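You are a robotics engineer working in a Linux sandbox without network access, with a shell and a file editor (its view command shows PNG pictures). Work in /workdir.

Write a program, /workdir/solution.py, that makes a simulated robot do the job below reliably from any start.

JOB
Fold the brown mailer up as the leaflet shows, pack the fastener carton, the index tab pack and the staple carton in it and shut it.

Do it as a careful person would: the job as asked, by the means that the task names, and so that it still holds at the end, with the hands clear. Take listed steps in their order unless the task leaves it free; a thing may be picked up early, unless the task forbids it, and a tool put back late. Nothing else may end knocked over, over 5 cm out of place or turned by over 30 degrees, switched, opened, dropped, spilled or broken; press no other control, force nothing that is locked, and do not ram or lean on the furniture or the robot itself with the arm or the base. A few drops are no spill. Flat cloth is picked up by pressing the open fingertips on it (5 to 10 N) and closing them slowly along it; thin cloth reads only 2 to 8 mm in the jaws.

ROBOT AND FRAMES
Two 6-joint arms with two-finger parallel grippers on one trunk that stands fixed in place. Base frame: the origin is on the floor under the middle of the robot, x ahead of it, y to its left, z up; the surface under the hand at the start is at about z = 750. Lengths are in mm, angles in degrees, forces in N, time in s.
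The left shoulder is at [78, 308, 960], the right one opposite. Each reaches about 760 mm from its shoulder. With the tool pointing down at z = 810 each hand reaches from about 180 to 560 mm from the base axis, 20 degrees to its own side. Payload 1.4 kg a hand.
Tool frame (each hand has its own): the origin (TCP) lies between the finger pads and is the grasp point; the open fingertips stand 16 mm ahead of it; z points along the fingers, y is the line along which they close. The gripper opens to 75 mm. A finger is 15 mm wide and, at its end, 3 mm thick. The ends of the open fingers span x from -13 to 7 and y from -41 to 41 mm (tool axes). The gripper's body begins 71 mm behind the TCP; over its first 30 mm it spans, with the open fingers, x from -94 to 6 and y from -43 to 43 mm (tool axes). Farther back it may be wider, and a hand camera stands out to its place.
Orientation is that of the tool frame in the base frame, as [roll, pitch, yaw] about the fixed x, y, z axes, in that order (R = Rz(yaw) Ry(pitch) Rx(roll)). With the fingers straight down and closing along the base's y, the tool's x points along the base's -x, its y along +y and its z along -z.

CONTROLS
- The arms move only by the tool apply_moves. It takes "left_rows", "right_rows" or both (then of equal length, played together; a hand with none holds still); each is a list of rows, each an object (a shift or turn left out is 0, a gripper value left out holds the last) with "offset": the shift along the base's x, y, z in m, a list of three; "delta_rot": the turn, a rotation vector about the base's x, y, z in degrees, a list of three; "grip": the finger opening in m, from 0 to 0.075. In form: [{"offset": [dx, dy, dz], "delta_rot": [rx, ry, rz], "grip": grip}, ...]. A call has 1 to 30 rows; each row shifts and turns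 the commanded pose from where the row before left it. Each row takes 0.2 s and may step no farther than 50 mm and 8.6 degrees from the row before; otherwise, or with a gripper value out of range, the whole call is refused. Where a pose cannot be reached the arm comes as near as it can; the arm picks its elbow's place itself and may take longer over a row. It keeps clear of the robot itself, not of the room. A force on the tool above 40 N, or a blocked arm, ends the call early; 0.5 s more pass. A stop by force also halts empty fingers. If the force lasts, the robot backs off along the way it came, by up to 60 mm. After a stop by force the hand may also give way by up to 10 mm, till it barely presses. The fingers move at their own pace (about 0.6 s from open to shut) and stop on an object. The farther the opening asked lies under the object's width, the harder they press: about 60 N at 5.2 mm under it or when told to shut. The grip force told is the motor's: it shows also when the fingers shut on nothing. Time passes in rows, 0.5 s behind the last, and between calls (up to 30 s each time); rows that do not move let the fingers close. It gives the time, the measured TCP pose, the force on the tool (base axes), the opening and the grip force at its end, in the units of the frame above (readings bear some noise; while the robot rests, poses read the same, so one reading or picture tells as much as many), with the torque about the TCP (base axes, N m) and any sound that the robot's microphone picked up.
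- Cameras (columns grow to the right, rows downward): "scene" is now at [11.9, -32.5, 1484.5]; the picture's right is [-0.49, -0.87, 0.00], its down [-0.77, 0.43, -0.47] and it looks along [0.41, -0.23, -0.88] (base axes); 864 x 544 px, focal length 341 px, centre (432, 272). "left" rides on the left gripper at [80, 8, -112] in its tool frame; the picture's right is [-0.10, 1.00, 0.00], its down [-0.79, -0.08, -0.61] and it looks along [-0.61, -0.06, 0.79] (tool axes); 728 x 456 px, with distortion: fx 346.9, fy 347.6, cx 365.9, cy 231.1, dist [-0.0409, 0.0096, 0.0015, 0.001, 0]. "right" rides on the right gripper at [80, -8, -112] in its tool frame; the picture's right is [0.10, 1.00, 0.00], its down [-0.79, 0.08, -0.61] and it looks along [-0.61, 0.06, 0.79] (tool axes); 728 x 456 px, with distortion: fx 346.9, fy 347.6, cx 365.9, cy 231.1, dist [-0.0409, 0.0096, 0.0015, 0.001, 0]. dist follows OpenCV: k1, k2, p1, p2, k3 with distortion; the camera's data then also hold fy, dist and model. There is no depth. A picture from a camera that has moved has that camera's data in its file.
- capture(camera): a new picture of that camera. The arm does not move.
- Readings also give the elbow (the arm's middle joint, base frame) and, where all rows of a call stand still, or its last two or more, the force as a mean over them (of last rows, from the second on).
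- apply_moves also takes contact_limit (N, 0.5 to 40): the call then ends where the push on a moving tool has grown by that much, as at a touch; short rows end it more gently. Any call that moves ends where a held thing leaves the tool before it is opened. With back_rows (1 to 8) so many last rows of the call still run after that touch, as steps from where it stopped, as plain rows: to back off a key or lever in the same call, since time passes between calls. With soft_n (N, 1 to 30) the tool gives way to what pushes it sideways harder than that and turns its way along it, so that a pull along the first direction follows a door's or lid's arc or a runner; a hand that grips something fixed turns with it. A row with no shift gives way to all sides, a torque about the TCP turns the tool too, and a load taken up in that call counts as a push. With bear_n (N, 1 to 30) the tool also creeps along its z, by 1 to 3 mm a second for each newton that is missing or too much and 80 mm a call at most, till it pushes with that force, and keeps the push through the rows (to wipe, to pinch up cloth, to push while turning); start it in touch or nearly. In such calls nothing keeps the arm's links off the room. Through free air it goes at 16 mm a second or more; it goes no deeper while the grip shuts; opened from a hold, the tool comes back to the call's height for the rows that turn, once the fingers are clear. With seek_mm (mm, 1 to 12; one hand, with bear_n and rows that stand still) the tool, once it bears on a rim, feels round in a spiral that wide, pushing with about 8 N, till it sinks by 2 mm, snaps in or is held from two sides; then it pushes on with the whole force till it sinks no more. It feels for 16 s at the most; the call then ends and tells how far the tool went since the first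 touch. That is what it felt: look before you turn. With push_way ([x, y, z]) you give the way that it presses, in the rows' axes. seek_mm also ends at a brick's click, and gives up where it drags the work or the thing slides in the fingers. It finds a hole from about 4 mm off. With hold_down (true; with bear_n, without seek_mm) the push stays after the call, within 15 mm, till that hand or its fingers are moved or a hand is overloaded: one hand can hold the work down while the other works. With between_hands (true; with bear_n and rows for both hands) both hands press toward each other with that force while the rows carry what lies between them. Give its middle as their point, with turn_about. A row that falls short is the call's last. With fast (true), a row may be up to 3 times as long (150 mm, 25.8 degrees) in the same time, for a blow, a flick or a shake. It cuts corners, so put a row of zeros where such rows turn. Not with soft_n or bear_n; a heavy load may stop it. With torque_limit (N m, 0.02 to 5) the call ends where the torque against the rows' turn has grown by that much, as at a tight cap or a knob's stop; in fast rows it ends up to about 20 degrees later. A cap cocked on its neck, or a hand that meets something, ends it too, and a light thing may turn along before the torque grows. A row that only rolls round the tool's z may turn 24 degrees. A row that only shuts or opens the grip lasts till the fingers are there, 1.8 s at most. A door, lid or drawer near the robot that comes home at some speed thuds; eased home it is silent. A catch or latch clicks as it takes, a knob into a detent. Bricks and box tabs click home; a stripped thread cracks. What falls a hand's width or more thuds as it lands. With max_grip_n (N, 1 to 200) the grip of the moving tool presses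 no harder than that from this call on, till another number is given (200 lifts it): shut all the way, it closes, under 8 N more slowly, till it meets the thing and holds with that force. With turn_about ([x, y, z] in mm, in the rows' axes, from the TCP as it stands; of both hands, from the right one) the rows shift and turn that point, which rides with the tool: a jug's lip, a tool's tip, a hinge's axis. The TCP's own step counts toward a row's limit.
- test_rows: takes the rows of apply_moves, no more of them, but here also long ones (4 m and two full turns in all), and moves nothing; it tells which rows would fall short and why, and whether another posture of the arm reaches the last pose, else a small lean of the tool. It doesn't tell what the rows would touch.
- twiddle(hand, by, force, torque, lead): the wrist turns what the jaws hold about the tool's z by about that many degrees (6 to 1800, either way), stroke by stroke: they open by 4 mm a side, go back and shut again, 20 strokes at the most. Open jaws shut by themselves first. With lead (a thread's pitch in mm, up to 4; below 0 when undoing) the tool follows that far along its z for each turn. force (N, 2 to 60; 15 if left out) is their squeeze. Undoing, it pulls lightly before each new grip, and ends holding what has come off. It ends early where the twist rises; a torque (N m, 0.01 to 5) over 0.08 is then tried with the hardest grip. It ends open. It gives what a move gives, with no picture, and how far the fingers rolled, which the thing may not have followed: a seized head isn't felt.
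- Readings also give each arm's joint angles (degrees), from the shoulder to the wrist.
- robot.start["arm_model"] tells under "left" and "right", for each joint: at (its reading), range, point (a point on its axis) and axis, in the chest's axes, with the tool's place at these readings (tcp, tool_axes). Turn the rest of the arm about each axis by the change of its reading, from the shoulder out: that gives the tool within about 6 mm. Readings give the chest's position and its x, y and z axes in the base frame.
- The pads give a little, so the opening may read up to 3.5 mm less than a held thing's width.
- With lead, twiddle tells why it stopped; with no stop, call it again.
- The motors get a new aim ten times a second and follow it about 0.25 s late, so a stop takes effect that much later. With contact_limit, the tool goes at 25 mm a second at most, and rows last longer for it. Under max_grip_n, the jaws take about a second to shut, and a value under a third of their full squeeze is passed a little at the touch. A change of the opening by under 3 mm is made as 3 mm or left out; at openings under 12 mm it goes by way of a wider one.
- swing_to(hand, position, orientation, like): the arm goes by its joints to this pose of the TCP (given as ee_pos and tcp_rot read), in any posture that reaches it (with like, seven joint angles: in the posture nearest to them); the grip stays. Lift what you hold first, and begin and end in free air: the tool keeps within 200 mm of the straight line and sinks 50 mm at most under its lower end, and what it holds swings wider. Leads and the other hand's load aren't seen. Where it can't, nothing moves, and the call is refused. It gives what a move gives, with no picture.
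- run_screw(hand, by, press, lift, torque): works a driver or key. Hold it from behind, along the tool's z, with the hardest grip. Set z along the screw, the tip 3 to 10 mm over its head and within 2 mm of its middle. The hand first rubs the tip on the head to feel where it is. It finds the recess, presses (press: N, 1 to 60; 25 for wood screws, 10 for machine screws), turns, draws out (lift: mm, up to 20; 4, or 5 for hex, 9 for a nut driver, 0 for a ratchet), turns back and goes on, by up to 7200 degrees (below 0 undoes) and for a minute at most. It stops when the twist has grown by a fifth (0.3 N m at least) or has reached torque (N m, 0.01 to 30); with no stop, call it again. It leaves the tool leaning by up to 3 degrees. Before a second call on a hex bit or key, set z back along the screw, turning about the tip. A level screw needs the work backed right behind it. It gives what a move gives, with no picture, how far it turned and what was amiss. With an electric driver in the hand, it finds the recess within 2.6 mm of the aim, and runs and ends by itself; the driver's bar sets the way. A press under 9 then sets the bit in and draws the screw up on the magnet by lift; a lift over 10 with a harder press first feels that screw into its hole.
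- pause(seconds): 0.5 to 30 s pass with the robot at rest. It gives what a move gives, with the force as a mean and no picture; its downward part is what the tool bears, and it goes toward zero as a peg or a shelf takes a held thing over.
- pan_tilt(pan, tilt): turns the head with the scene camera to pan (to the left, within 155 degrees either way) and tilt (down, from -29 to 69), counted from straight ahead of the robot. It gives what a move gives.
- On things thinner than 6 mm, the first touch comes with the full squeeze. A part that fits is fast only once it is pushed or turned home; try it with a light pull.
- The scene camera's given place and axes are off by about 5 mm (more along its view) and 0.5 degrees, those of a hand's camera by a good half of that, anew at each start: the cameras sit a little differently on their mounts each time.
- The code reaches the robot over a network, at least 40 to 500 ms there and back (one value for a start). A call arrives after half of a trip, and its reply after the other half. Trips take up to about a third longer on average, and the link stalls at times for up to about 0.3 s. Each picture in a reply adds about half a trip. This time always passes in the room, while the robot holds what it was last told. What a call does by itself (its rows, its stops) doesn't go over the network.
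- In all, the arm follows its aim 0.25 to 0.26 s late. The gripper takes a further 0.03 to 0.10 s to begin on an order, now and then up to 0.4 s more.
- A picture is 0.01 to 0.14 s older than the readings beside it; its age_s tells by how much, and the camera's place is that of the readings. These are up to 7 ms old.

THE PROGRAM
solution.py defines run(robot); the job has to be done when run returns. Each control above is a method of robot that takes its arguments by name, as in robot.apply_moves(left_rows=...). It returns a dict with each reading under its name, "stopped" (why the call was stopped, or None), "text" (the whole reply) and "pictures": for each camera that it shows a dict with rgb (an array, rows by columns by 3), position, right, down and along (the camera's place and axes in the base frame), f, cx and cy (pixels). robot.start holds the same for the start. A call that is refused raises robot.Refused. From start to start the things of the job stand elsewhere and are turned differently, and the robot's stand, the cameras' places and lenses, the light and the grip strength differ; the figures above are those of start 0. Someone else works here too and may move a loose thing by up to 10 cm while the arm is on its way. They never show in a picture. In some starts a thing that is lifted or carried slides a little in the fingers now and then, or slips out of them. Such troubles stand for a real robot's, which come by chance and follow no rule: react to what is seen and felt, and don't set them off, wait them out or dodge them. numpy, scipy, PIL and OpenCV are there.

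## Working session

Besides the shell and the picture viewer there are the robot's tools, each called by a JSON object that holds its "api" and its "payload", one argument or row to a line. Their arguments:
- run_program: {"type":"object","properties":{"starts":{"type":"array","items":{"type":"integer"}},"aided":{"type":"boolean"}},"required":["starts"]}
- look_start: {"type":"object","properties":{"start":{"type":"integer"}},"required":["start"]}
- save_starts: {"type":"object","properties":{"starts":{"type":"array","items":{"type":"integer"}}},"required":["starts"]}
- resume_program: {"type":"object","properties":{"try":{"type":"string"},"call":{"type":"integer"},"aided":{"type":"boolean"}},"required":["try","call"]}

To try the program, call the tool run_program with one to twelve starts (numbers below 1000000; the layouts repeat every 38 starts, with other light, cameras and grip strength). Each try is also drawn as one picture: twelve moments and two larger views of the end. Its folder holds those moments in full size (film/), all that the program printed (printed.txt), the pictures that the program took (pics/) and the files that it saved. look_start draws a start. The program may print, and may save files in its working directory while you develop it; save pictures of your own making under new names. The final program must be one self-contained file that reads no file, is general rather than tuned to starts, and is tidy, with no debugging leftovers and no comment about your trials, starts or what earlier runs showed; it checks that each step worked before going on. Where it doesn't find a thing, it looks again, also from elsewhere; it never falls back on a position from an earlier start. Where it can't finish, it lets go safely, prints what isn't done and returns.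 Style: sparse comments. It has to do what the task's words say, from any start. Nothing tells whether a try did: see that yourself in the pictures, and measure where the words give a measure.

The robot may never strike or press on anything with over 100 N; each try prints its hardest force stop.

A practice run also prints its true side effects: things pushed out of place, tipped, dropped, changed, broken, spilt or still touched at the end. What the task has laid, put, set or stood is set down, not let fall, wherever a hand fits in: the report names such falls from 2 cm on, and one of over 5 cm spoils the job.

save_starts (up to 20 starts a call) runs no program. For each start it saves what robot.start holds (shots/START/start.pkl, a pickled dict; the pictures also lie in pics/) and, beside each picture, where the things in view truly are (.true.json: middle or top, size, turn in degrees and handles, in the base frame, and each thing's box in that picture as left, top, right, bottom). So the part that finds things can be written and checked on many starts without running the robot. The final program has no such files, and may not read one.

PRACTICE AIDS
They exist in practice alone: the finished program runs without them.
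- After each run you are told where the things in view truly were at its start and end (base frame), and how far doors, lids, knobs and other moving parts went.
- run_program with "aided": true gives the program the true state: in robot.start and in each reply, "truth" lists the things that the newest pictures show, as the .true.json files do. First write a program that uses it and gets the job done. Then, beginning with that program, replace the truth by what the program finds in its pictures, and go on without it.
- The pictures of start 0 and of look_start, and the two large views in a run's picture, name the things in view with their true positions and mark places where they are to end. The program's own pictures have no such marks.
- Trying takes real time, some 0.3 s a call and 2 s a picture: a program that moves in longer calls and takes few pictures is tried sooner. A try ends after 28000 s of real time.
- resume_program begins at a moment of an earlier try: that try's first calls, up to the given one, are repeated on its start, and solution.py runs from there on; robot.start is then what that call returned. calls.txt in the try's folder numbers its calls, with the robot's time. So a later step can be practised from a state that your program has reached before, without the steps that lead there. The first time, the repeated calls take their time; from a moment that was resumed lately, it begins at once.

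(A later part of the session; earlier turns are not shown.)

```bash
cd /workdir; cat src/c_cam.py; cat solution.py; ls dev runs | head -150
```

```text
from b_box import *


# ---------------------------------------------------------------- pictures

def sample(img, uv, border=None):
    shape = uv.shape[:-1]
    uv = uv.reshape(1, -1, 2) if uv.ndim == 2 else uv
    how = dict(borderMode=cv2.BORDER_REPLICATE) if border is None else dict(borderValue=border)
    out = cv2.remap(img, uv.astype(np.float32), None, cv2.INTER_LINEAR, **how)
    return out.reshape(shape + img.shape[2:])


class View:
    """A picture with its camera; T is the best known pose, told the one that the robot gave."""

    def __init__(self, name, data):
        self.name = name
        self.rgb = data['rgb']
        self.h, self.w = self.rgb.shape[:2]
        u, _, vt = np.linalg.svd(np.array([data['right'], data['down'], data['along']], float).T)
        self.T = self.told = frame(data['position'], u @ vt)
        self.f = vec(data['f'], data.get('fy', data['f']))
        self.centre = vec(data['cx'], data['cy'])
        self.dist = vec(*data.get('dist', [0] * 5))
        self.soft = cv2.GaussianBlur(self.rgb.astype(np.float32), (0, 0), 0.7)
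        self.hidden = np.zeros((self.h, self.w), np.float32)

    def project(self, P, T=None):
        T = self.T if T is None else T
        c = (P - T[:3, 3]) @ T[:3, :3]
        z = np.maximum(c[..., 2], 1e-3)
        x, y = c[..., 0] / z, c[..., 1] / z
        k1, k2, p1, p2, k3 = self.dist
        r2 = np.minimum(x * x + y * y, 3)
        k = 1 + r2 * (k1 + r2 * (k2 + r2 * k3))
        xy = np.stack([x * k + 2 * p1 * x * y + p2 * (r2 + 2 * x * x),
                       y * k + p1 * (r2 + 2 * y * y) + 2 * p2 * x * y], -1)
        return np.clip(xy * self.f + self.centre, -9000, 9000)

    def on_level(self, uv, z):
        K = np.array([[self.f[0], 0, self.centre[0]], [0, self.f[1], self.centre[1]], [0, 0, 1]])
        n = cv2.undistortPoints(np.asarray(uv, float).reshape(-1, 1, 2), K, self.dist).reshape(-1, 2)
        d = np.c_[n, np.ones(len(n))] @ self.T[:3, :3].T
        return self.T[:3, 3] + d * ((z - self.T[2, 3]) / d[:, 2:])

    def shows(self, uv):
        inside = (uv > 3).all(-1) & (uv < (self.w - 4, self.h - 4)).all(-1)
        return inside & (sample(self.hidden, uv) < .5)

    def hide(self, solids, grow, T=None):
        mask = np.zeros((self.h, self.w), np.uint8)
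        for P in solids:
            cv2.fillConvexPoly(mask, cv2.convexHull(self.project(P, T).astype(np.int32)), 1)
        mask = cv2.dilate(mask, np.ones((2 * grow + 1,) * 2, np.uint8))
        self.hidden = np.maximum(self.hidden, mask)

    def from_above(self, T, us, vs):
        """The picture laid out on the plane of the frame T; rows run along vs."""
        U, V = np.meshgrid(us, vs)
        return sample(self.soft, self.project(apply(T, np.stack([U, V, 0 * U], -1))), 0)

    def colour_at(self, P):
        uv = self.project(P)
        uv = uv[self.shows(uv)]
        if len(uv) < 5:
            raise Trouble('the mailer is out of sight')
        return np.median(sample(self.soft, uv), 0)

    def likeness(self, colour, shaded=False):
        """How much each pixel looks like the card; in shade it is darker and warmer."""
        d = np.log(self.soft + 6) - np.log(colour + 6).astype(np.float32)
        light = d.mean(-1)
        tint = d - light[..., None]
        like = np.exp(-(tint ** 2).sum(-1) / (2 * .13 ** 2)) * np.clip((light + 1.1) / .6, 0, 1)
        if shaded:
            warm = np.exp(-((tint - (.13, 0, -.13)) ** 2).sum(-1) / (2 * .09 ** 2))
            like = np.maximum(like, warm * np.interp(light, (-1.55, -1.25, -.6, -.3), (0, 1, 1, 0)))
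        return like.astype(np.float32)

    def learn_card(self, colour):
        self.log, self.like = np.log(self.soft + 6), self.likeness(colour, shaded=True)


# ---------------------------------------------------------------- the flat blank

NOTCH = arc((0, -126.2), 10, 90, 0) + [(89, -126.2)]
SLOTS = [[(84.5, v), (84.5, v + 22), (88.3, v + 22), (88.3, v), (84.5, v)] for v in (19.5, -41.5)]
RIM = [NOTCH, [(u, -v) for u, v in EAR[:0:-1]], [(145, -59), (162, -59)],
       [(164, -54.5), (234.5, -52.5), (234.5, -43)], [(234.5, -18), (234.5, 18)],
       [(234.5, 43), (234.5, 52.5), (164, 54.5)], [(162, 59), (145, 59)], EAR[1:], WING[1:], [(78, 242)] + FLAP[1:] + [(0, 299.9)]]


def edge_points(chains, step=4):
    """Points along the right half's cut edges and their mirror images, with outward normals."""
    points, normals = [], []
    for chain in chains:
        for a, b in zip(np.array(chain[:-1], float), np.array(chain[1:], float)):
            n = max(1, round(np.linalg.norm(b - a) / step))
            t = unit(b - a)
            for k in range(n):
                p = a + (b - a) * (k + .5) / n
                for s in (1, -1):
                    points.append((s * p[0], p[1], CARD))
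                    normals.append((s * t[1], -t[0], 0))
    return np.array(points), np.array(normals)


BLANK_EDGE, BLANK_NORMAL = edge_points(RIM + SLOTS)
BLANK_FACE = np.array([(u, v, CARD) for u in range(-70, 71, 10) for v in range(-100, 220, 10)], float)


def spot_blank(view):
    """Rough pose of the flat blank, by its outline in a top view of the desk."""
    step = 4.
    xs, ys = np.arange(-150, 1100, step), np.arange(-850, 700, step)
    top = view.from_above(flat(0, 0, 0, TABLE + CARD), xs, ys)
    light = np.log(top[..., 1] + top[..., 2] + 12)
    n = 85
    best = (-np.inf,)
    for yaw in np.arange(-180, 180, 3.):
        stencil = np.zeros((2 * n + 1,) * 2, np.float32)
        for s in (1, -1):
            ij = np.rint((BLANK_EDGE - 6 * s * BLANK_NORMAL) @ rz(yaw).T / step).astype(int) + n
            np.add.at(stencil, (ij[:, 1], ij[:, 0]), s)
        score = cv2.matchTemplate(light, stencil, cv2.TM_CCORR)
        j, i = np.unravel_index(score.argmax(), score.shape)
        best = max(best, (score[j, i], xs[i + n], ys[j + n], yaw))
    return flat(*best[1:])


def swing_onto_blank(view, M, like, span=72):
    """Turns a camera's pose till the blank's outline roughly covers what the picture shows."""
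    like = np.where(view.hidden > 0, np.nan, cv2.GaussianBlur(like, (0, 0), 3)).astype(np.float32)
    steps = np.arange(-span, span + 1, 4.)
    shifts = np.stack(np.meshgrid(steps, steps), -1).reshape(-1, 1, 2)
    inner, outer = (apply(M, (BLANK_EDGE + s * BLANK_NORMAL)[::3]) for s in (-4, 4))
    best = (-np.inf,)
    for roll in (-5, -2.5, 0, 2.5, 5):
        T = view.T @ frame(R=rz(roll))
        a, b = (sample(like, view.project(P, T)[None] + shifts, np.nan) for P in (inner, outer))
        score = np.nansum(a - b, 1)
        best = max(best, (score.max(), roll, *shifts[score.argmax(), 0]))
    _, roll, du, dv = best
    tilt = np.degrees(vec(.9 * dv, -.85 * du, 0) / view.f[0])
    return view.T @ frame(R=rz(roll) @ from_rotvec(tilt))


def find_edges(view, like, colour, uv, normal, reach):
    """For each point, how far along its normal the card ends, and whether an end was seen."""
    s = np.arange(-reach - 2, reach + 2.1, .5)
    line = uv[:, None] + normal[:, None] * s[None, :, None]
    card, rgb = sample(like, line), sample(view.soft, line)
    strength = np.linalg.norm(rgb[:, 2:-6] - rgb[:, 6:-2], axis=-1) / np.linalg.norm(colour)
    strength *= np.clip(card[:, :-8] - .7 * card[:, 8:], 0, 1) * (sample(view.hidden, line)[:, 4:-4] < .5)
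    s = s[4:-4]
    i, k = np.arange(len(uv)), np.argmax(strength * (1 - .4 * (s / reach) ** 2), 1)
    slope = np.linalg.norm(rgb[:, 3:-5] - rgb[:, 5:-3], axis=-1)
    w = np.maximum(slope - .5 * slope[i, k][:, None], 0) * (np.abs(s[None] - s[k][:, None]) <= 2)
    return (w * s).sum(1) / (w.sum(1) + 1e-9), (strength[i, k] > .06) & (k > 0) & (k < len(s) - 1)


def fit_blank(view, M, reaches, rough=False):
    """The camera's pose relative to the flat blank, and the share of its outline that agrees."""
    colour = view.colour_at(apply(M, BLANK_FACE))
    like = view.likeness(colour)
    T = inv(M) @ (swing_onto_blank(view, M, like) if rough else view.T)
    for reach in reaches:
        uv = view.project(BLANK_EDGE, T)
        seen = view.shows(uv)
        if seen.sum() < 40:
            return T, 0.
        P, N, uv = BLANK_EDGE[seen], BLANK_NORMAL[seen], uv[seen]
        along = view.project(P + np.cross((0, 0, .5), N), T) - uv
        normal = along[:, ::-1] * (1, -1) / (np.linalg.norm(along, axis=1, keepdims=True) + 1e-9)
        normal *= np.sign((normal * (view.project(P + .5 * N, T) - uv)).sum(1, keepdims=True))
        d, found = find_edges(view, like, colour, uv, normal, reach)
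        target = uv + normal * d[:, None]
        for _ in range(4):
            def miss(x):
                moved = frame(T[:3, 3] + x[:3], from_rotvec(x[3:]) @ T[:3, :3])
                return ((target - view.project(P, moved)) * normal).sum(1)
            r = miss(np.zeros(6))
            J = np.array([(r - miss(e)) / .05 for e in .05 * np.eye(6)]).T
            w = found / (1 + (r / max(.5, reach / 4)) ** 2)
            x = np.linalg.solve(J.T @ (J * w[:, None]) + np.diag([.02] * 3 + [.3] * 3), J.T @ (w * r))
            T = frame(T[:3, 3] + x[:3], from_rotvec(x[3:]) @ T[:3, :3])
    return T, (found & (np.abs(r) < 1)).mean()


def find_fingertips(view, opening):
    """Where the two fingertips stand out against the card: (tool point, pixel) pairs."""
    mount = camera_mount(view.name)
    grey = view.soft.sum(-1)
    found = []
    for s in (1, -1):
        tip = vec(6, s * (opening / 2 + 1.5), 15.3)
        uv = view.project(tip, mount)
        u0, v0 = int(uv[0]) - 32, int(uv[1]) - 32
        patch = cv2.resize(grey[v0:v0 + 80, u0:u0 + 64], None, fx=4, fy=4, interpolation=cv2.INTER_CUBIC)
        bright, dark = np.percentile(patch, 70), np.percentile(patch[240:], 8)
        _, labels, stats, _ = cv2.connectedComponentsWithStats((patch < (bright + dark) / 2).astype(np.uint8))
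        if bright < 1.6 * dark or len(stats) < 2:
            continue
        blob = labels == 1 + stats[1:, cv2.CC_STAT_AREA].argmax()
        top = np.flatnonzero(blob.any(1))[0]
        if top < 8 or top > 240 or not (16 < blob[top + 16].sum() < 64 and blob[top + 60].sum() < 130):
            continue
        u = np.nonzero(blob[top:top + 10])[1].mean()
        found.append((tip, vec(u0 + (u + .5) / 4 - .5, v0 + top / 4 - .5)))
    return found


# ---------------------------------------------------------------- the mailer at any stage

def rims(step=5):
    """Points round each panel: owner, place, outward normal, and the panel whose crease it lies on."""
    found = []
    for k, (name, panel) in enumerate(PANELS.items()):
        for a, b, n in zip(*panel.sides()):
            count = round(np.linalg.norm(b - a) / step)
            for p in a + (b - a) * (np.arange(count)[:, None] + .5) / max(count, 1):
                crease = -1
                for j, (other, o) in enumerate(PANELS.items()):
                    on_line = o.outline[np.abs((o.outline - o.pivot[:2]) @ o.out[:2]) < .1] @ np.abs(o.out[1::-1])
                    if (name in (other, o.parent) and o.parent and abs((p - o.pivot[:2]) @ o.out[:2]) < .1
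                            and on_line.min() < p @ np.abs(o.out[1::-1]) < on_line.max()):
                        crease = j
                found.append((k, *p, CARD / 2, *n, 0, crease))
    found = np.array(found)
    return found[:, 0].astype(int), found[:, 1:4], found[:, 4:7], found[:, 7].astype(int)


RIM_OWNER, RIM_POINT, RIM_NORMAL, RIM_CREASE = rims()
NAMES = list(PANELS)
SIDES = [panel.sides() for panel in PANELS.values()]


def frames_of(M, folds):
    T = {None: M}
    for name, panel in PANELS.items():
        T[name] = T[panel.parent] @ panel.fold(folds.get(name, 0))
    return np.array([T[name] for name in NAMES])


def carried(F, P):
    return np.einsum('nij,nj->ni', F[:, :3, :3], P) + F[:, :3, 3]


def first_hit(F, eye, P):
    """The panel that the ray from the eye through each point meets first, or -1."""
    near, which = np.full(len(P), np.inf), np.full(len(P), -1)
    for k, (T, (A, _, N)) in enumerate(zip(F, SIDES)):
        o, d = apply(inv(T), eye), (P - eye) @ T[:3, :3]
        t = (np.copysign(CARD / 2, o[2]) + CARD / 2 - o[2]) / (d[:, 2] + 1e-9)
        inside = ((o[:2] + t[:, None] * d[:, :2]) @ N.T < (A * N).sum(1) + .6).all(1)
        hit = inside & (t > 0) & (t < near)
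        near[hit], which[hit] = t[hit], k
    return which


class Edges:
    """The mailer's edges that should show in a picture."""

    def __init__(self, view, M, folds, only=None):
        F, eye = frames_of(M, folds), view.T[:3, 3]
        bent = np.array([abs(folds.get(name, 0)) > 30 for name in NAMES] + [True])
        keep = bent[RIM_CREASE] & (True if only is None else np.isin(RIM_OWNER, [NAMES.index(n) for n in only]))
        owner, local, outward = RIM_OWNER[keep], RIM_POINT[keep], RIM_NORMAL[keep]
        P, face = carried(F[owner], local), F[owner, :3, 2]
        out = np.einsum('nij,nj->ni', F[owner, :3, :3], outward)
        ray = (P - eye) / np.linalg.norm(P - eye, axis=1, keepdims=True)
        across = np.cross(ray, np.cross(face, out))
        across *= np.sign((across * out).sum(1, keepdims=True)) / (np.linalg.norm(across, axis=1, keepdims=True) + 1e-9)
        lift = CARD / 2 * np.sign((across * face).sum(1))
        P, local = P + lift[:, None] * face, local + lift[:, None] * (0, 0, 1)
        pixel = np.linalg.norm(P - eye, axis=1, keepdims=True) / view.f[0]
        own = first_hit(F, eye, P - (CARD + pixel) * across) == owner
        beyond = first_hit(F, eye, P + (1.5 + 2 * pixel) * across)
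        alike = (beyond >= 0) & (np.abs((F[beyond, :3, 2] * face).sum(1)) > .94)
        uv = view.project(P)
        keep = own & ~alike & view.shows(uv)
        self.owner, self.local, self.uv, self.clear = owner[keep], local[keep], uv[keep], beyond[keep] < 0
        along = view.project(P + .5 * np.cross(face, out))[keep] - self.uv
        self.normal = along[:, ::-1] * (1, -1) / (np.linalg.norm(along, axis=1, keepdims=True) + 1e-9)
        self.normal *= np.sign((self.normal * (view.project(P + across)[keep] - self.uv)).sum(1, keepdims=True))
        self.view = view

    def strength(self, s):
        """How much each point's surroundings, s pixels farther out, look like the card's edge."""
        view = self.view
        line = self.uv[:, None] + self.normal[:, None] * np.asarray(s, float)[None, :, None]
        step = self.normal[:, None]
        a, b = sample(view.log, line - step), sample(view.log, line + step)
        inside, outside = sample(view.like, line - 2 * step), sample(view.like, line + 2 * step)
        cut = np.linalg.norm(a - b, axis=-1) * (sample(view.hidden, line) < .5)
        return cut * np.where(self.clear[:, None], np.clip(inside - .7 * outside, 0, 1), inside * outside)

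    def find(self, reach):
        s = np.arange(-reach - 1, reach + 1.1, .5)
        e = self.strength(s)
        i, k = np.arange(len(e)), np.argmax(e * (1 - .4 * (s / reach) ** 2), 1)
        w = np.maximum(e - .6 * e[i, k][:, None], 0) * (np.abs(s[None] - s[k][:, None]) <= 2)
        self.target = self.uv + self.normal * ((w * s).sum(1) / (w.sum(1) + 1e-9))[:, None]
        self.found = (e[i, k] > .05) & (k > 0) & (k < len(s) - 1)

    def miss(self, F):
        return ((self.target - self.view.project(carried(F[self.owner], self.local))) * self.normal).sum(1)

    def score(self):
        return (np.clip(self.strength((-.7, 0, .7)).max(1) / .15, 0, 1) - .4).sum() if len(self.uv) else 0


def family(name):
    return [name] + [n for child, panel in PANELS.items() if panel.parent == name for n in family(child)]


def fit_mailer(view, M, folds, loose, reaches=(8, 6, 4, 3, 2)):
    """Fits the mailer's place and the folds named in loose to a picture; also gives the share of edges that agree."""
    spread = vec(8, 8, 4, *[6] * len(loose))

    def state(x):
        return M @ frame((x[0], x[1], 0), rz(x[2])), {**folds, **{n: folds[n] + d for n, d in zip(loose, x[3:])}}

    x = 0 * spread
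    for reach in reaches:
        edges = Edges(view, *state(x))
        if not len(edges.uv):
            raise Trouble('the mailer is out of sight')
        edges.find(reach)
        r = edges.miss(frames_of(*state(x)))
        J = np.array([(r - edges.miss(frames_of(*state(x + d)))) / .05 for d in .05 * np.eye(len(x))]).T
        step = 0 * x
        for _ in range(4):
            w = edges.found / (1 + ((r - J @ step) / max(.5, reach / 4)) ** 2)
            step = np.linalg.solve(J.T @ (J * w[:, None]) + np.diag(spread ** -2), J.T @ (w * r) - x / spread ** 2)
        x = x + step
    return *state(x), (edges.found & (np.abs(r - J @ step) < 1)).mean()


def seek_mailer(view, M, folds):
    """Rough place of a mailer that has been moved, by its outline."""
    edges = Edges(view, M, folds)
    P = carried(frames_of(np.eye(4), folds)[edges.owner], edges.local)[edges.clear][::2]
    across, like = 3 * edges.normal[edges.clear][::2], cv2.GaussianBlur(view.like, (0, 0), 2)
    steps = np.arange(-140, 141, 7.)
    shifts = np.array([[(x, y, 0)] for x in steps for y in steps])
    best = (-np.inf,)
    for turn in range(-32, 33, 4):
        uv = view.project(apply(M @ frame(R=rz(turn)), P) + shifts)
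        score = (sample(like, uv - across) - sample(like, uv + across)).sum(1)
        best = max(best, (score.max(), turn, score.argmax()))
    return shifted(M @ frame(R=rz(best[1])), shifts[best[2], 0])


def guesses(name):
    """The ways that a fold may lie, with those that go along with it."""
    if name == 'back':
        return [{'base': a * tipped, 'back': a} for tipped, most in ((0, 100), (1, 45)) for a in range(0, most, 3)]
    if name == 'lid':
        return [{'lid': a, 'flap': np.interp(a, (70, 84), (63, 90))} for a in range(-9, 100, 3)]
    return [{name: a} for a in range(-39, 125, 3)]


# ---------------------------------------------------------------- the goods

# Each carton's size, and sums of red, green and blue that are positive for its colour.
GOODS = {'fastener carton': ((100, 42, 17), [(-.5, -.5, .76), (0, -1, .9)]),
         'index tab pack': ((85, 45, 16), [(-1.5, 2.23, -1), (1, -.88, 0)]),
         'staple carton': ((65, 38, 16), [(-1, .86, 0), (0, .93, -1)])}
BOARD = 8
COMPASS = np.array([(cosd(a), sind(a)) for a in range(0, 360, 10)])


def corners(size):
    return np.array([(a * size[0] / 2, b * size[1] / 2, c * size[2]) for a in (-1, 1) for b in (-1, 1) for c in (0, 1)])


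def find_carton(view, name, level, near, within):
    """The frame of a lying carton's underside, by the outline of its colour; None where it doesn't show."""
    size, tests = GOODS[name]
    mask = (view.soft @ np.transpose(tests) > 2).all(-1) & (view.hidden < .5)
    mask = cv2.morphologyEx(mask.astype(np.uint8), cv2.MORPH_OPEN, np.ones((2, 2), np.uint8))
    glare = (view.soft[..., 2] > 140) & (view.soft[..., 2] > .88 * view.soft[..., 0])
    best = (4.5, None)
    for joined in (mask, mask | glare):
        labels = cv2.connectedComponents(cv2.dilate(joined, np.ones((3, 3), np.uint8)))[1] * mask
        for k in 1 + np.flatnonzero(np.bincount(labels.ravel())[1:] > 40):
            hull = cv2.convexHull(np.argwhere(labels == k)[:, ::-1].astype(np.float32))[:, 0] - .5
            centre, (a, b), turn = cv2.minAreaRect(view.on_level(hull, level + size[2])[:, :2].astype(np.float32))
            farthest = hull[(hull @ COMPASS.T).argmax(0)]
            free = view.shows(farthest + 3 * COMPASS)
            if not (.7 < max(a, b) / size[0] < 1.6 and .6 < min(a, b) / size[1] < 2 and free.sum() > 20
                    and np.linalg.norm(np.subtract(centre, near)) < within):
                continue

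            def miss(x):
                r = (view.project(apply(flat(*x, level), corners(size))) @ COMPASS.T).max(0) - (farthest * COMPASS).sum(1) - .5
                return np.where(r > 0, r / 2, r)[free]

            fit = least_squares(miss, (*centre, turn + 90 * (b > a)), loss='soft_l1', f_scale=.7)
            misfit = np.abs(fit.fun).mean() * np.linalg.norm(view.T[:3, 3] - (*centre, level)) / view.f[0]
            if misfit < best[0]:
                best = (misfit, flat(*fit.x, level))
    return best[1]
import sys; sys.path.insert(0,'/workdir/src')
from dbg import *
import traceback
def run(robot):
    job=start(robot); rig=job.rig
    try: job.work()
    except Exception as e:
        print('TB',' < '.join(f'{f.name}:{f.lineno}' for f in traceback.extract_tb(e.__traceback__)[::-1]),repr(e)); job.note('FAILED','scene')
dev:
D.pkl
__pycache__
blank.py
bot.py
c1.py
c2.py
c3.py
c4.py
c5.py
calres.py
f1.py
f2.py
f3.py
f4.py
f5.py
f6.py
f7.py
f8.py
f9.py
f_drag.py
fake.py
g
g1.py
g2.py
g3.py
g4.py
g5.py
g6.py
g7.py
g8.py
geo.py
grip.py
kin.py
lib.py
m0.jpg
m12.jpg
m24.jpg
m36.jpg
o
o2
opt.py
plan1.py
poses.pkl
probe.pkl
probe1.py
probe2.pkl
probe3.py
probe4.py
probeb.pkl
probeb2.pkl
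show.py
spheres.pkl
stiff.pkl
stiff.py
t1.py
t2.py
t3.py
t4.py
tab.py
tops.py
v.png
v1.py
v2.png
v2.py
views.pkl
vis.py

runs:
002_start1
004_start1
005_start13
006_start13
006_start16
007_start6
008_start13
009_start13
010_start13
011_start13
012_start13
013_start13
014_start13
015_start13
016_start13
017_start13
018_start13
019_start13
020_start13
021_start13
022_start13
023_start13
024_start13
025_start13
026_start13
027_start13
028_start13
029_start38
029_start42
030_start38
031_start38
032_start38
033_start38
034_start38
035_start38
036_start38
037_start38
038_start38
039_start38
040_start38
041_start38
042_start38
043_start38
044_start38
045_start38
046_start38
047_start38
048_start38
049_start38
050_start38
051_start38
052_start38
053_start38
054_start38
055_start38
056_start38
057_start38
058_start39
058_start40
059_start40
060_start41
060_start43
060_start44
060_start45
060_start46
060_start47
060_start48
060_start49
060_start50
060_start51
061_start52
061_start53
061_start54
061_start55
061_start56
061_start57
061_start58
061_start59
061_start60
061_start61
061_start62
```

```bash
cd /workdir; cat dev/g; for s in 52 53 56 57 59 60 61 63; do echo "== $s"; grep -E "^Trouble|^Not done|^The mailer" runs/061_start$s/out.txt | cut -c1-160 | head -8; done; ls /tmp/dry.py
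```

```text
#!/bin/bash
# g RUNPREFIX START from to : lines of a run's log between two call numbers
awk -v a=$3 -v b=$4 '{n=0; if ($1 ~ /^#/) n=substr($1,2)+0; else if ($1=="!!") n=$2+0; if (n>=a && n<=b) print}' /workdir/runs/$1_start$2/out.txt | sed -E 's/ (F|B|lfe|rfe|lbe|rbe|lo|ro|lt|rt|li|ri)=(89|90)\.[0-9]//g; s/; the commanded pose is now the measured one//; s/  +/ /g' | cut -c1-${W:-230}
== 52
Trouble with laying the blank out: the blank does not follow the fingers.
Trouble with the left back ear: the left back ear is not folded far enough.
Trouble with the back wall and the left side: the left wall is not between the fingers.
Trouble with the back wall and the left side: the left arm cannot reach [ 405. -192.  851.] (joints [ 51.  76.   9.  65.  65. -36.]).
Trouble with the back wall and the left side: the left arm cannot reach [ 403. -187.  844.] (joints [ 51.  77.   5.  71.  62. -37.]).
Trouble with the back wall and the left side: the front is not between the fingers.
Not done: the back wall and the left side, the right side, packing the fastener carton, packing the index tab pack, packing the staple carton, the right wing, t
== 53
Trouble with the left front ear: the left front ear is not folded far enough.
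Trouble with the right wing: the right wing is not folded far enough.
Trouble with the right wing: the right wing is not folded far enough.
Trouble with the right wing: the right wing is not folded far enough.
Trouble with the right wing: the right wing is not folded far enough.
Not done: the right wing, the tuck flap, the left wing, shutting the lid.
== 56
Trouble with the left back ear: the left back ear is not folded far enough.
Trouble with the left back ear: the left back ear is not folded far enough.
Trouble with the left back ear: the left back ear is not folded far enough.
Trouble with the back wall and the left side: the left wall is not between the fingers.
Trouble with the back wall and the left side: the mailer does not look as it should.
Trouble with the back wall and the left side: the mailer does not look as it should.
Trouble with the back wall and the left side: the mailer does not look as it should.
Not done: the back wall and the left side, the right side, packing the fastener carton, packing the index tab pack, packing the staple carton, the right wing, t
== 57
Trouble with the back wall and the left side: stopped in row 7 (left hand): the arm was blocked; the commanded pose is now the measured one.
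Trouble with the back wall and the left side: the left wall is not between the fingers.
Trouble with the back wall and the left side: the left wall is not between the fingers.
Trouble with the back wall and the left side: the mailer does not look as it should.
Not done: the back wall and the left side, the right side, packing the fastener carton, packing the index tab pack, packing the staple carton, the right wing, t
== 59
Trouble with the left front ear: the left front ear is not folded far enough.
Trouble with the right wing: the right wing is not folded far enough.
Trouble with the right wing: the right wing is not folded far enough.
Trouble with the right wing: the right wing is not folded far enough.
Trouble with the right wing: the right wing is not folded far enough.
Not done: the right wing, the tuck flap, the left wing, shutting the lid.
== 60
Trouble with the right wing: the right wing is not folded far enough.
Trouble with the right wing: the right wing is not folded far enough.
Trouble with the right wing: the right wing is not folded far enough.
Trouble with the right wing: the right wing is not folded far enough.
Not done: the right wing, the tuck flap, the left wing, shutting the lid.
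== 61
Trouble with the back wall and the left side: a pose was out of reach.
Trouble with the back wall and the left side: stopped in row 2 (right hand): the arm was blocked; the commanded pose is now the measured one.
Trouble with the back wall and the left side: the mailer does not look as it should.
Trouble with the back wall and the left side: the mailer does not look as it should.
Not done: the back wall and the left side, the right side, packing the fastener carton, packing the index tab pack, packing the staple carton, the right wing, t
== 63
Trouble with the right side: a pose was out of reach.
Trouble with the right wing: the right wing is not folded far enough.
The mailer is folded, packed and shut.
/tmp/dry.py
```

```bash
cd /workdir; for s in 52 53 54 55 58 59 60 62 63; do echo "== $s"; grep -E " (behind|wing [0-9]+ .*|squeezed):" runs/061_start$s/out.txt | grep -A7 -m1 behind | cut -c1-200; done
```

```text
== 52
== 53
#384 764s behind: M=399,-106,751 -107 t0 lt=83.6 li=95.8  L[-53.7 -61.5  41.9]o2 R[123.5  95.7 128.7]o50
#386 766s wing 14 -0.3 -5.2: M=398,-106,752 -108 t0 lt=83.6 li=95.8 rw=17.8  L[-53.9 -61.9  41.9]o2 R[127.9  57.1 130.2]o50
#387 767s wing 28 -0.1 3.7: M=398,-106,752 -108 t0 lt=83.6 li=95.8 rw=19.7  L[-53.9 -61.9  41.9]o2 R[125.7  56.6 130.1]o49
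#388 768s wing 45 0.2 3.4: M=398,-106,752 -108 t0 lt=83.6 li=95.8 L=8.1 rw=38.8  L[-53.9 -61.9  41.9]o2 R[117.8  46.7 127.6]o50
#389 769s wing 60 0.4 2.0: M=398,-106,752 -108 t0 lt=83.6 li=95.8 L=5.6 rw=59.6  L[-53.9 -61.9  41.9]o2 R[107.2  40.1 127.7]o50
#390 770s wing 75 0.5 0.9: M=398,-106,752 -108 t0 lt=83.6 li=95.8 L=3.5 rw=79.2  L[-53.9 -61.9  41.9]o2 R[ 94.1  39.9 128.8]o50
#391 771s wing 90 0.3 -1.0: M=398,-106,751 -108 t0 lt=83.6 li=95.8 rw=98.9  L[-53.9 -61.9  41.9]o2 R[ 81.   38.8 131. ]o50
#394 782s squeezed: M=399,-105,751 -107 t0 lt=83.6 li=95.8 L=-1.6 rw=162.6  L[-54.  -61.6  41.9]o2 R[ 51.1  53.4 125.4]o14
== 54
#421 833s behind: M=385,-103,751 -107 t0 lt=87.0 rt=88.2 li=92.4  L[-53.2 -58.7  44.8]o2 R[124.7  99.6 131.2]o50
#423 835s wing 14 -0.3 -5.2: M=385,-103,752 -107 t0 lt=87.0 rt=88.2 li=92.4 rw=17.3  L[-53.3 -59.   44.8]o2 R[128.   56.9 130.7]o50
#424 836s wing 28 -0.1 3.5: M=384,-103,752 -107 t1 lt=87.0 rt=88.2 li=92.4 rw=18.2  L[-53.4 -59.1  44.9]o2 R[125.1  56.7 131.6]o50
#427 839s wing 45 1.1 3.4: M=384,-103,753 -108 t1 lt=87.0 rt=88.2 li=92.4 rw=30.9  L[-53.5 -59.3  44.8]o2 R[116.2  48.4 131. ]o49
#428 840s wing 60 1.2 0.1: M=384,-103,753 -108 t1 lt=87.0 rt=88.2 li=92.4 rw=57.2  L[-53.5 -59.3  44.8]o2 R[104.6  40.7 130.2]o50
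#429 841s wing 75 1.0 -1.0: M=384,-103,752 -108 t0 lt=87.0 rt=88.2 li=92.4 L=2.9 rw=81.5  L[-53.5 -59.2  44.8]o2 R[ 93.2  36.1 129.3]o50
#430 842s wing 90 0.8 -1.3: M=384,-103,752 -107 t0 lt=87.0 rt=88.2 li=92.4 rw=99.5  L[-53.5 -59.2  44.8]o2 R[ 80.7  38.  130.5]o50
#433 852s squeezed: M=385,-103,751 -107 t0 lt=87.0 rt=88.2 li=92.4 L=-1.6 rw=164.1  L[-53.7 -58.7  44.8]o2 R[ 50.   52.3 125.8]o13
== 55
#390 777s behind: M=398,-104,751 -108 t0 lt=83.3 rt=88.4 li=96.0  L[-49.9 -60.7  44.6]o2 R[123.9 102.3 133. ]o50
#392 780s wing 14 -0.5 -7.2: M=396,-105,752 -109 t0 lt=83.3 rt=88.4 li=96.0 rw=18.8  L[-50.  -61.3  44.7]o2 R[128.   55.7 130.2]o50
#393 780s wing 28 -0.4 1.9: M=396,-105,752 -109 t0 lt=83.3 rt=88.4 li=96.0 rw=21.3  L[-50.1 -61.4  44.7]o2 R[126.3  55.  129.8]o50
#394 782s wing 45 -0.1 2.8: M=396,-105,752 -109 t0 lt=83.3 rt=88.4 li=96.0 L=8.5 rw=39.1  L[-50.1 -61.4  44.7]o2 R[118.3  46.3 127.3]o50
#395 782s wing 60 0.2 2.8: M=396,-105,752 -109 t0 lt=83.3 rt=88.4 li=96.0 L=5.4 rw=59.1  L[-50.1 -61.4  44.7]o2 R[108.1  41.  127.6]o50
#396 784s wing 75 0.5 2.4: M=396,-105,752 -109 t0 lt=83.3 rt=88.4 li=96.0 L=4.0 rw=78.6  L[-50.2 -61.3  44.7]o2 R[ 94.6  44.3 130.2]o50
#397 785s wing 90 0.2 -1.9: M=396,-104,752 -109 t0 lt=83.3 rt=88.4 li=96.0 rw=102.8  L[-50.2 -61.2  44.6]o2 R[ 80.1  42.  130.6]o50
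#400 795s squeezed: M=397,-104,751 -108 t0 lt=83.3 rt=88.4 li=96.0 L=-2.3 rw=165.7  L[-50.2 -61.   44.6]o2 R[ 47.4  55.8 127.7]o14
== 58
#395 835s behind: M=410,-96,751 -106 t0 lt=82.7 rt=88.3 li=96.6  L[-46.1 -61.8  44.3]o3 R[124.6 101.8 129.5]o50
#397 838s wing 14 -0.3 -5.2: M=409,-96,752 -107 t1 lt=82.7 rt=88.3 li=96.6 rw=15.6  L[-46.2 -62.4  44.3]o3 R[128.3  57.9 130.7]o49
#398 839s wing 28 -0.2 2.3: M=409,-96,752 -107 t1 lt=82.7 rt=88.3 li=96.6 rw=18.3  L[-46.3 -62.4  44.3]o3 R[125.6  56.1 130.3]o49
#399 840s wing 45 0.1 3.8: M=409,-96,752 -107 t1 lt=82.7 rt=88.3 li=96.6 rw=33.9  L[-46.3 -62.4  44.3]o3 R[117.6  48.5 128.5]o49
#400 841s wing 60 0.3 1.6: M=409,-96,752 -107 t1 lt=82.7 rt=88.3 li=96.6 L=5.7 rw=57.2  L[-46.4 -62.5  44.3]o3 R[107.2  40.2 127.6]o49
#401 842s wing 75 0.7 3.3: M=409,-96,752 -107 t1 lt=82.7 rt=88.3 li=96.6 L=5.7 rw=71.7  L[-46.4 -62.3  44.3]o3 R[ 95.5  44.6 130.6]o50
#402 843s wing 90 0.6 -1.0: M=409,-96,752 -107 t0 lt=82.7 rt=88.3 li=96.6 rw=99.4  L[-46.4 -62.2  44.3]o3 R[ 81.   41.  130.8]o50
#405 854s squeezed: M=409,-96,751 -107 t0 lt=82.7 rt=88.3 li=96.6 L=-2.5 rw=165.1  L[-46.5 -62.   44.3]o3 R[ 48.4  55.2 128.2]o14
== 59
#487 940s behind: M=388,-105,751 -107 t0 lt=82.6 rt=88.3 li=96.7  L[-47.6 -60.5  52.4]o2 R[125.2 101.7 130.1]o50
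#489 942s wing 14 -0.2 -3.5: M=387,-106,752 -108 t1 lt=82.6 rt=88.3 li=96.7 L=8.2 rw=13.3  L[-47.7 -61.   52.5]o2 R[128.7  60.4 132.5]o50
#490 944s wing 28 0.1 4.5: M=387,-106,752 -108 t1 lt=82.6 rt=88.3 li=96.7 L=8.7 rw=14.5  L[-47.7 -60.9  52.5]o2 R[125.5  59.4 133.1]o50
#494 947s wing 45 2.4 5.1: M=386,-106,753 -108 t1 lt=82.6 rt=88.3 li=96.7 L=12.1 rw=16.7  L[-47.8 -61.4  52.5]o2 R[115.5  53.3 133.5]o49
#495 948s wing 60 2.5 4.6: M=386,-106,753 -109 t2 lt=82.6 rt=88.3 li=96.7 L=15.2 rw=19.1  L[-47.8 -61.9  52.5]o2 R[105.4  50.1 135.3]o49
#496 949s wing 75 2.5 2.0: M=386,-105,753 -109 t2 lt=82.6 rt=88.3 li=96.7 L=15.7 rw=13.0  L[-47.9 -61.9  52.5]o2 R[ 91.5  55.7 138.4]o49
#497 950s wing 90 1.6 -5.4: M=386,-105,753 -109 t1 lt=82.6 rt=88.3 li=96.7 L=15.0 rw=9.8  L[-48.  -61.8  52.5]o2 R[ 76.6  58.6 141.7]o49
#500 961s squeezed: M=386,-105,752 -109 t0 lt=82.6 rt=88.3 li=96.7 L=9.7 rw=10.7  L[-48.1 -61.3  52.5]o2 R[ 48.1  63.  132.6]o14
== 60
#355 732s behind: M=402,-104,751 -107 t0 lt=84.8 rt=87.7 li=94.6  L[-53.7 -59.9  43.2]o2 R[124.  100.4 130.7]o50
#357 734s wing 14 -0.2 -3.3: M=401,-104,752 -107 t1 lt=84.8 rt=87.7 li=94.6 rw=14.4  L[-53.8 -60.3  43.2]o2 R[128.2  59.2 132.9]o50
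#358 735s wing 28 0.1 4.8: M=401,-104,752 -107 t1 lt=84.8 rt=87.7 li=94.6 rw=14.8  L[-53.8 -60.3  43.2]o2 R[125.1  58.4 133. ]o49
#360 737s wing 45 1.0 4.9: M=401,-104,752 -108 t1 lt=84.8 rt=87.7 li=94.6 ri=91.7 L=9.2 rw=30.8  L[-54.1 -60.4  43.1]o2 R[117.4  49.5 130.7]o49
#361 738s wing 60 1.0 0.5: M=401,-104,752 -108 t1 lt=84.8 rt=87.7 li=94.6 ri=91.7 L=6.5 rw=60.0  L[-54.3 -60.3  43.1]o2 R[105.3  40.5 129.5]o50
#362 739s wing 75 0.6 -2.9: M=401,-104,752 -108 t0 lt=84.8 rt=87.7 li=94.6 ri=91.7 L=2.2 rw=86.3  L[-54.3 -60.3  43.1]o2 R[ 91.   36.6 130.9]o50
#363 740s wing 90 0.5 -0.6: M=401,-104,752 -108 t0 lt=84.8 rt=87.7 li=94.6 ri=91.7 rw=101.3  L[-54.3 -60.2  43.1]o2 R[ 81.4  40.9 130.8]o50
#366 751s squeezed: M=401,-103,751 -107 t0 lt=84.8 rt=87.7 li=94.6 ri=91.7 L=-1.6 rw=166.5  L[-54.3 -59.9  43.1]o2 R[ 49.3  53.9 128.1]o12
== 62
#406 869s behind: M=403,-104,753 -107 t1 lt=82.8 rt=87.8 li=96.5  L[-53.2 -61.2  43.5]o2 R[124.3 101.1 133.3]o50
#408 871s wing 14 -0.5 -7.2: M=403,-104,754 -107 t3 lt=82.9 rt=87.8 li=96.5 rw=13.2  L[-53.2 -61.4  43.5]o2 R[126.   55.3 134.5]o50
#409 872s wing 28 -0.4 1.3: M=402,-104,754 -107 t3 lt=82.9 rt=87.8 li=96.5 ri=91.6 rw=13.4  L[-53.2 -61.6  43.5]o2 R[123.3  55.1 134.2]o50
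#412 875s wing 45 0.9 4.7: M=401,-104,755 -108 t4 lt=82.9 rt=87.8 li=96.5 ri=91.6 L=10.0 rw=12.7  L[-53.3 -62.1  43.6]o2 R[115.4  51.  134.2]o50
#416 879s wing 60 2.5 5.2: M=401,-104,756 -108 t4 lt=82.9 rt=87.8 li=96.5 ri=91.6 L=9.7 rw=13.3  L[-53.2 -62.5  43.6]o2 R[105.   50.  136.4]o49
#417 880s wing 75 2.5 3.0: M=400,-104,756 -108 t4 lt=82.9 rt=87.8 li=96.5 ri=91.6 L=10.2 rw=13.0  L[-53.3 -62.6  43.6]o2 R[ 92.9  52.5 136.3]o49
#418 881s wing 90 1.8 -4.1: M=400,-104,756 -108 t4 lt=82.9 rt=87.8 li=96.5 ri=91.6 L=10.1 rw=13.4 T=-1.6  L[-53.4 -62.7  43.6]o2 R[ 77.9  55.7 138.5]o49
#421 892s squeezed: M=400,-104,755 -108 t3 lt=82.9 rt=87.8 li=96.5 L=6.9 rw=5.1  L[-53.4 -62.6  43.6]o2 R[ 47.1  59.5 132.2]o14
== 63
#448 853s behind: M=389,-100,751 -107 t0 lt=82.5 li=96.9  L[-53.7 -59.8  43.7]o3 R[123.6 110.7 134.7]o50
#450 855s wing 14 -0.1 -0.9: M=389,-101,752 -107 t0 lt=82.5 li=96.9 rw=12.0  L[-53.7 -60.1  43.7]o3 R[126.3  63.1 135.3]o50
#452 857s wing 28 0.6 4.9: M=388,-101,752 -107 t0 lt=82.5 li=96.9 rw=13.4  L[-53.8 -60.1  43.7]o3 R[121.9  61.1 135.3]o49
#456 860s wing 45 2.5 7.0: M=387,-101,752 -108 t1 lt=82.5 li=96.9 L=9.8 rw=15.2  L[-53.9 -60.6  43.5]o3 R[114.1  56.7 135.5]o49
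#460 864s wing 60 2.5 7.2: M=387,-100,753 -108 t1 lt=82.5 li=96.9 L=9.7 rw=27.7  L[-54.2 -60.7  43.5]o3 R[106.2  53.4 135. ]o49
#462 865s wing 75 2.5 4.6: M=388,-99,752 -107 t0 lt=82.5 li=96.9 L=10.3 rw=16.9  L[-55.  -60.4  43.4]o3 R[ 91.4  65.3 129.9]o49
#463 866s wing 90 1.4 -7.0: M=388,-99,752 -107 t1 lt=82.5 li=96.9 L=9.4 rw=15.6  L[-55.1 -60.5  43.4]o3 R[ 75.   69.7 133.8]o49
#466 877s squeezed: M=393,-94,752 -105 t0 lt=82.5 li=96.9 L=2.7 rw=16.7  L[-57.5 -59.5  43.6]o3 R[ 50.4  78.9 129.9]o14
```

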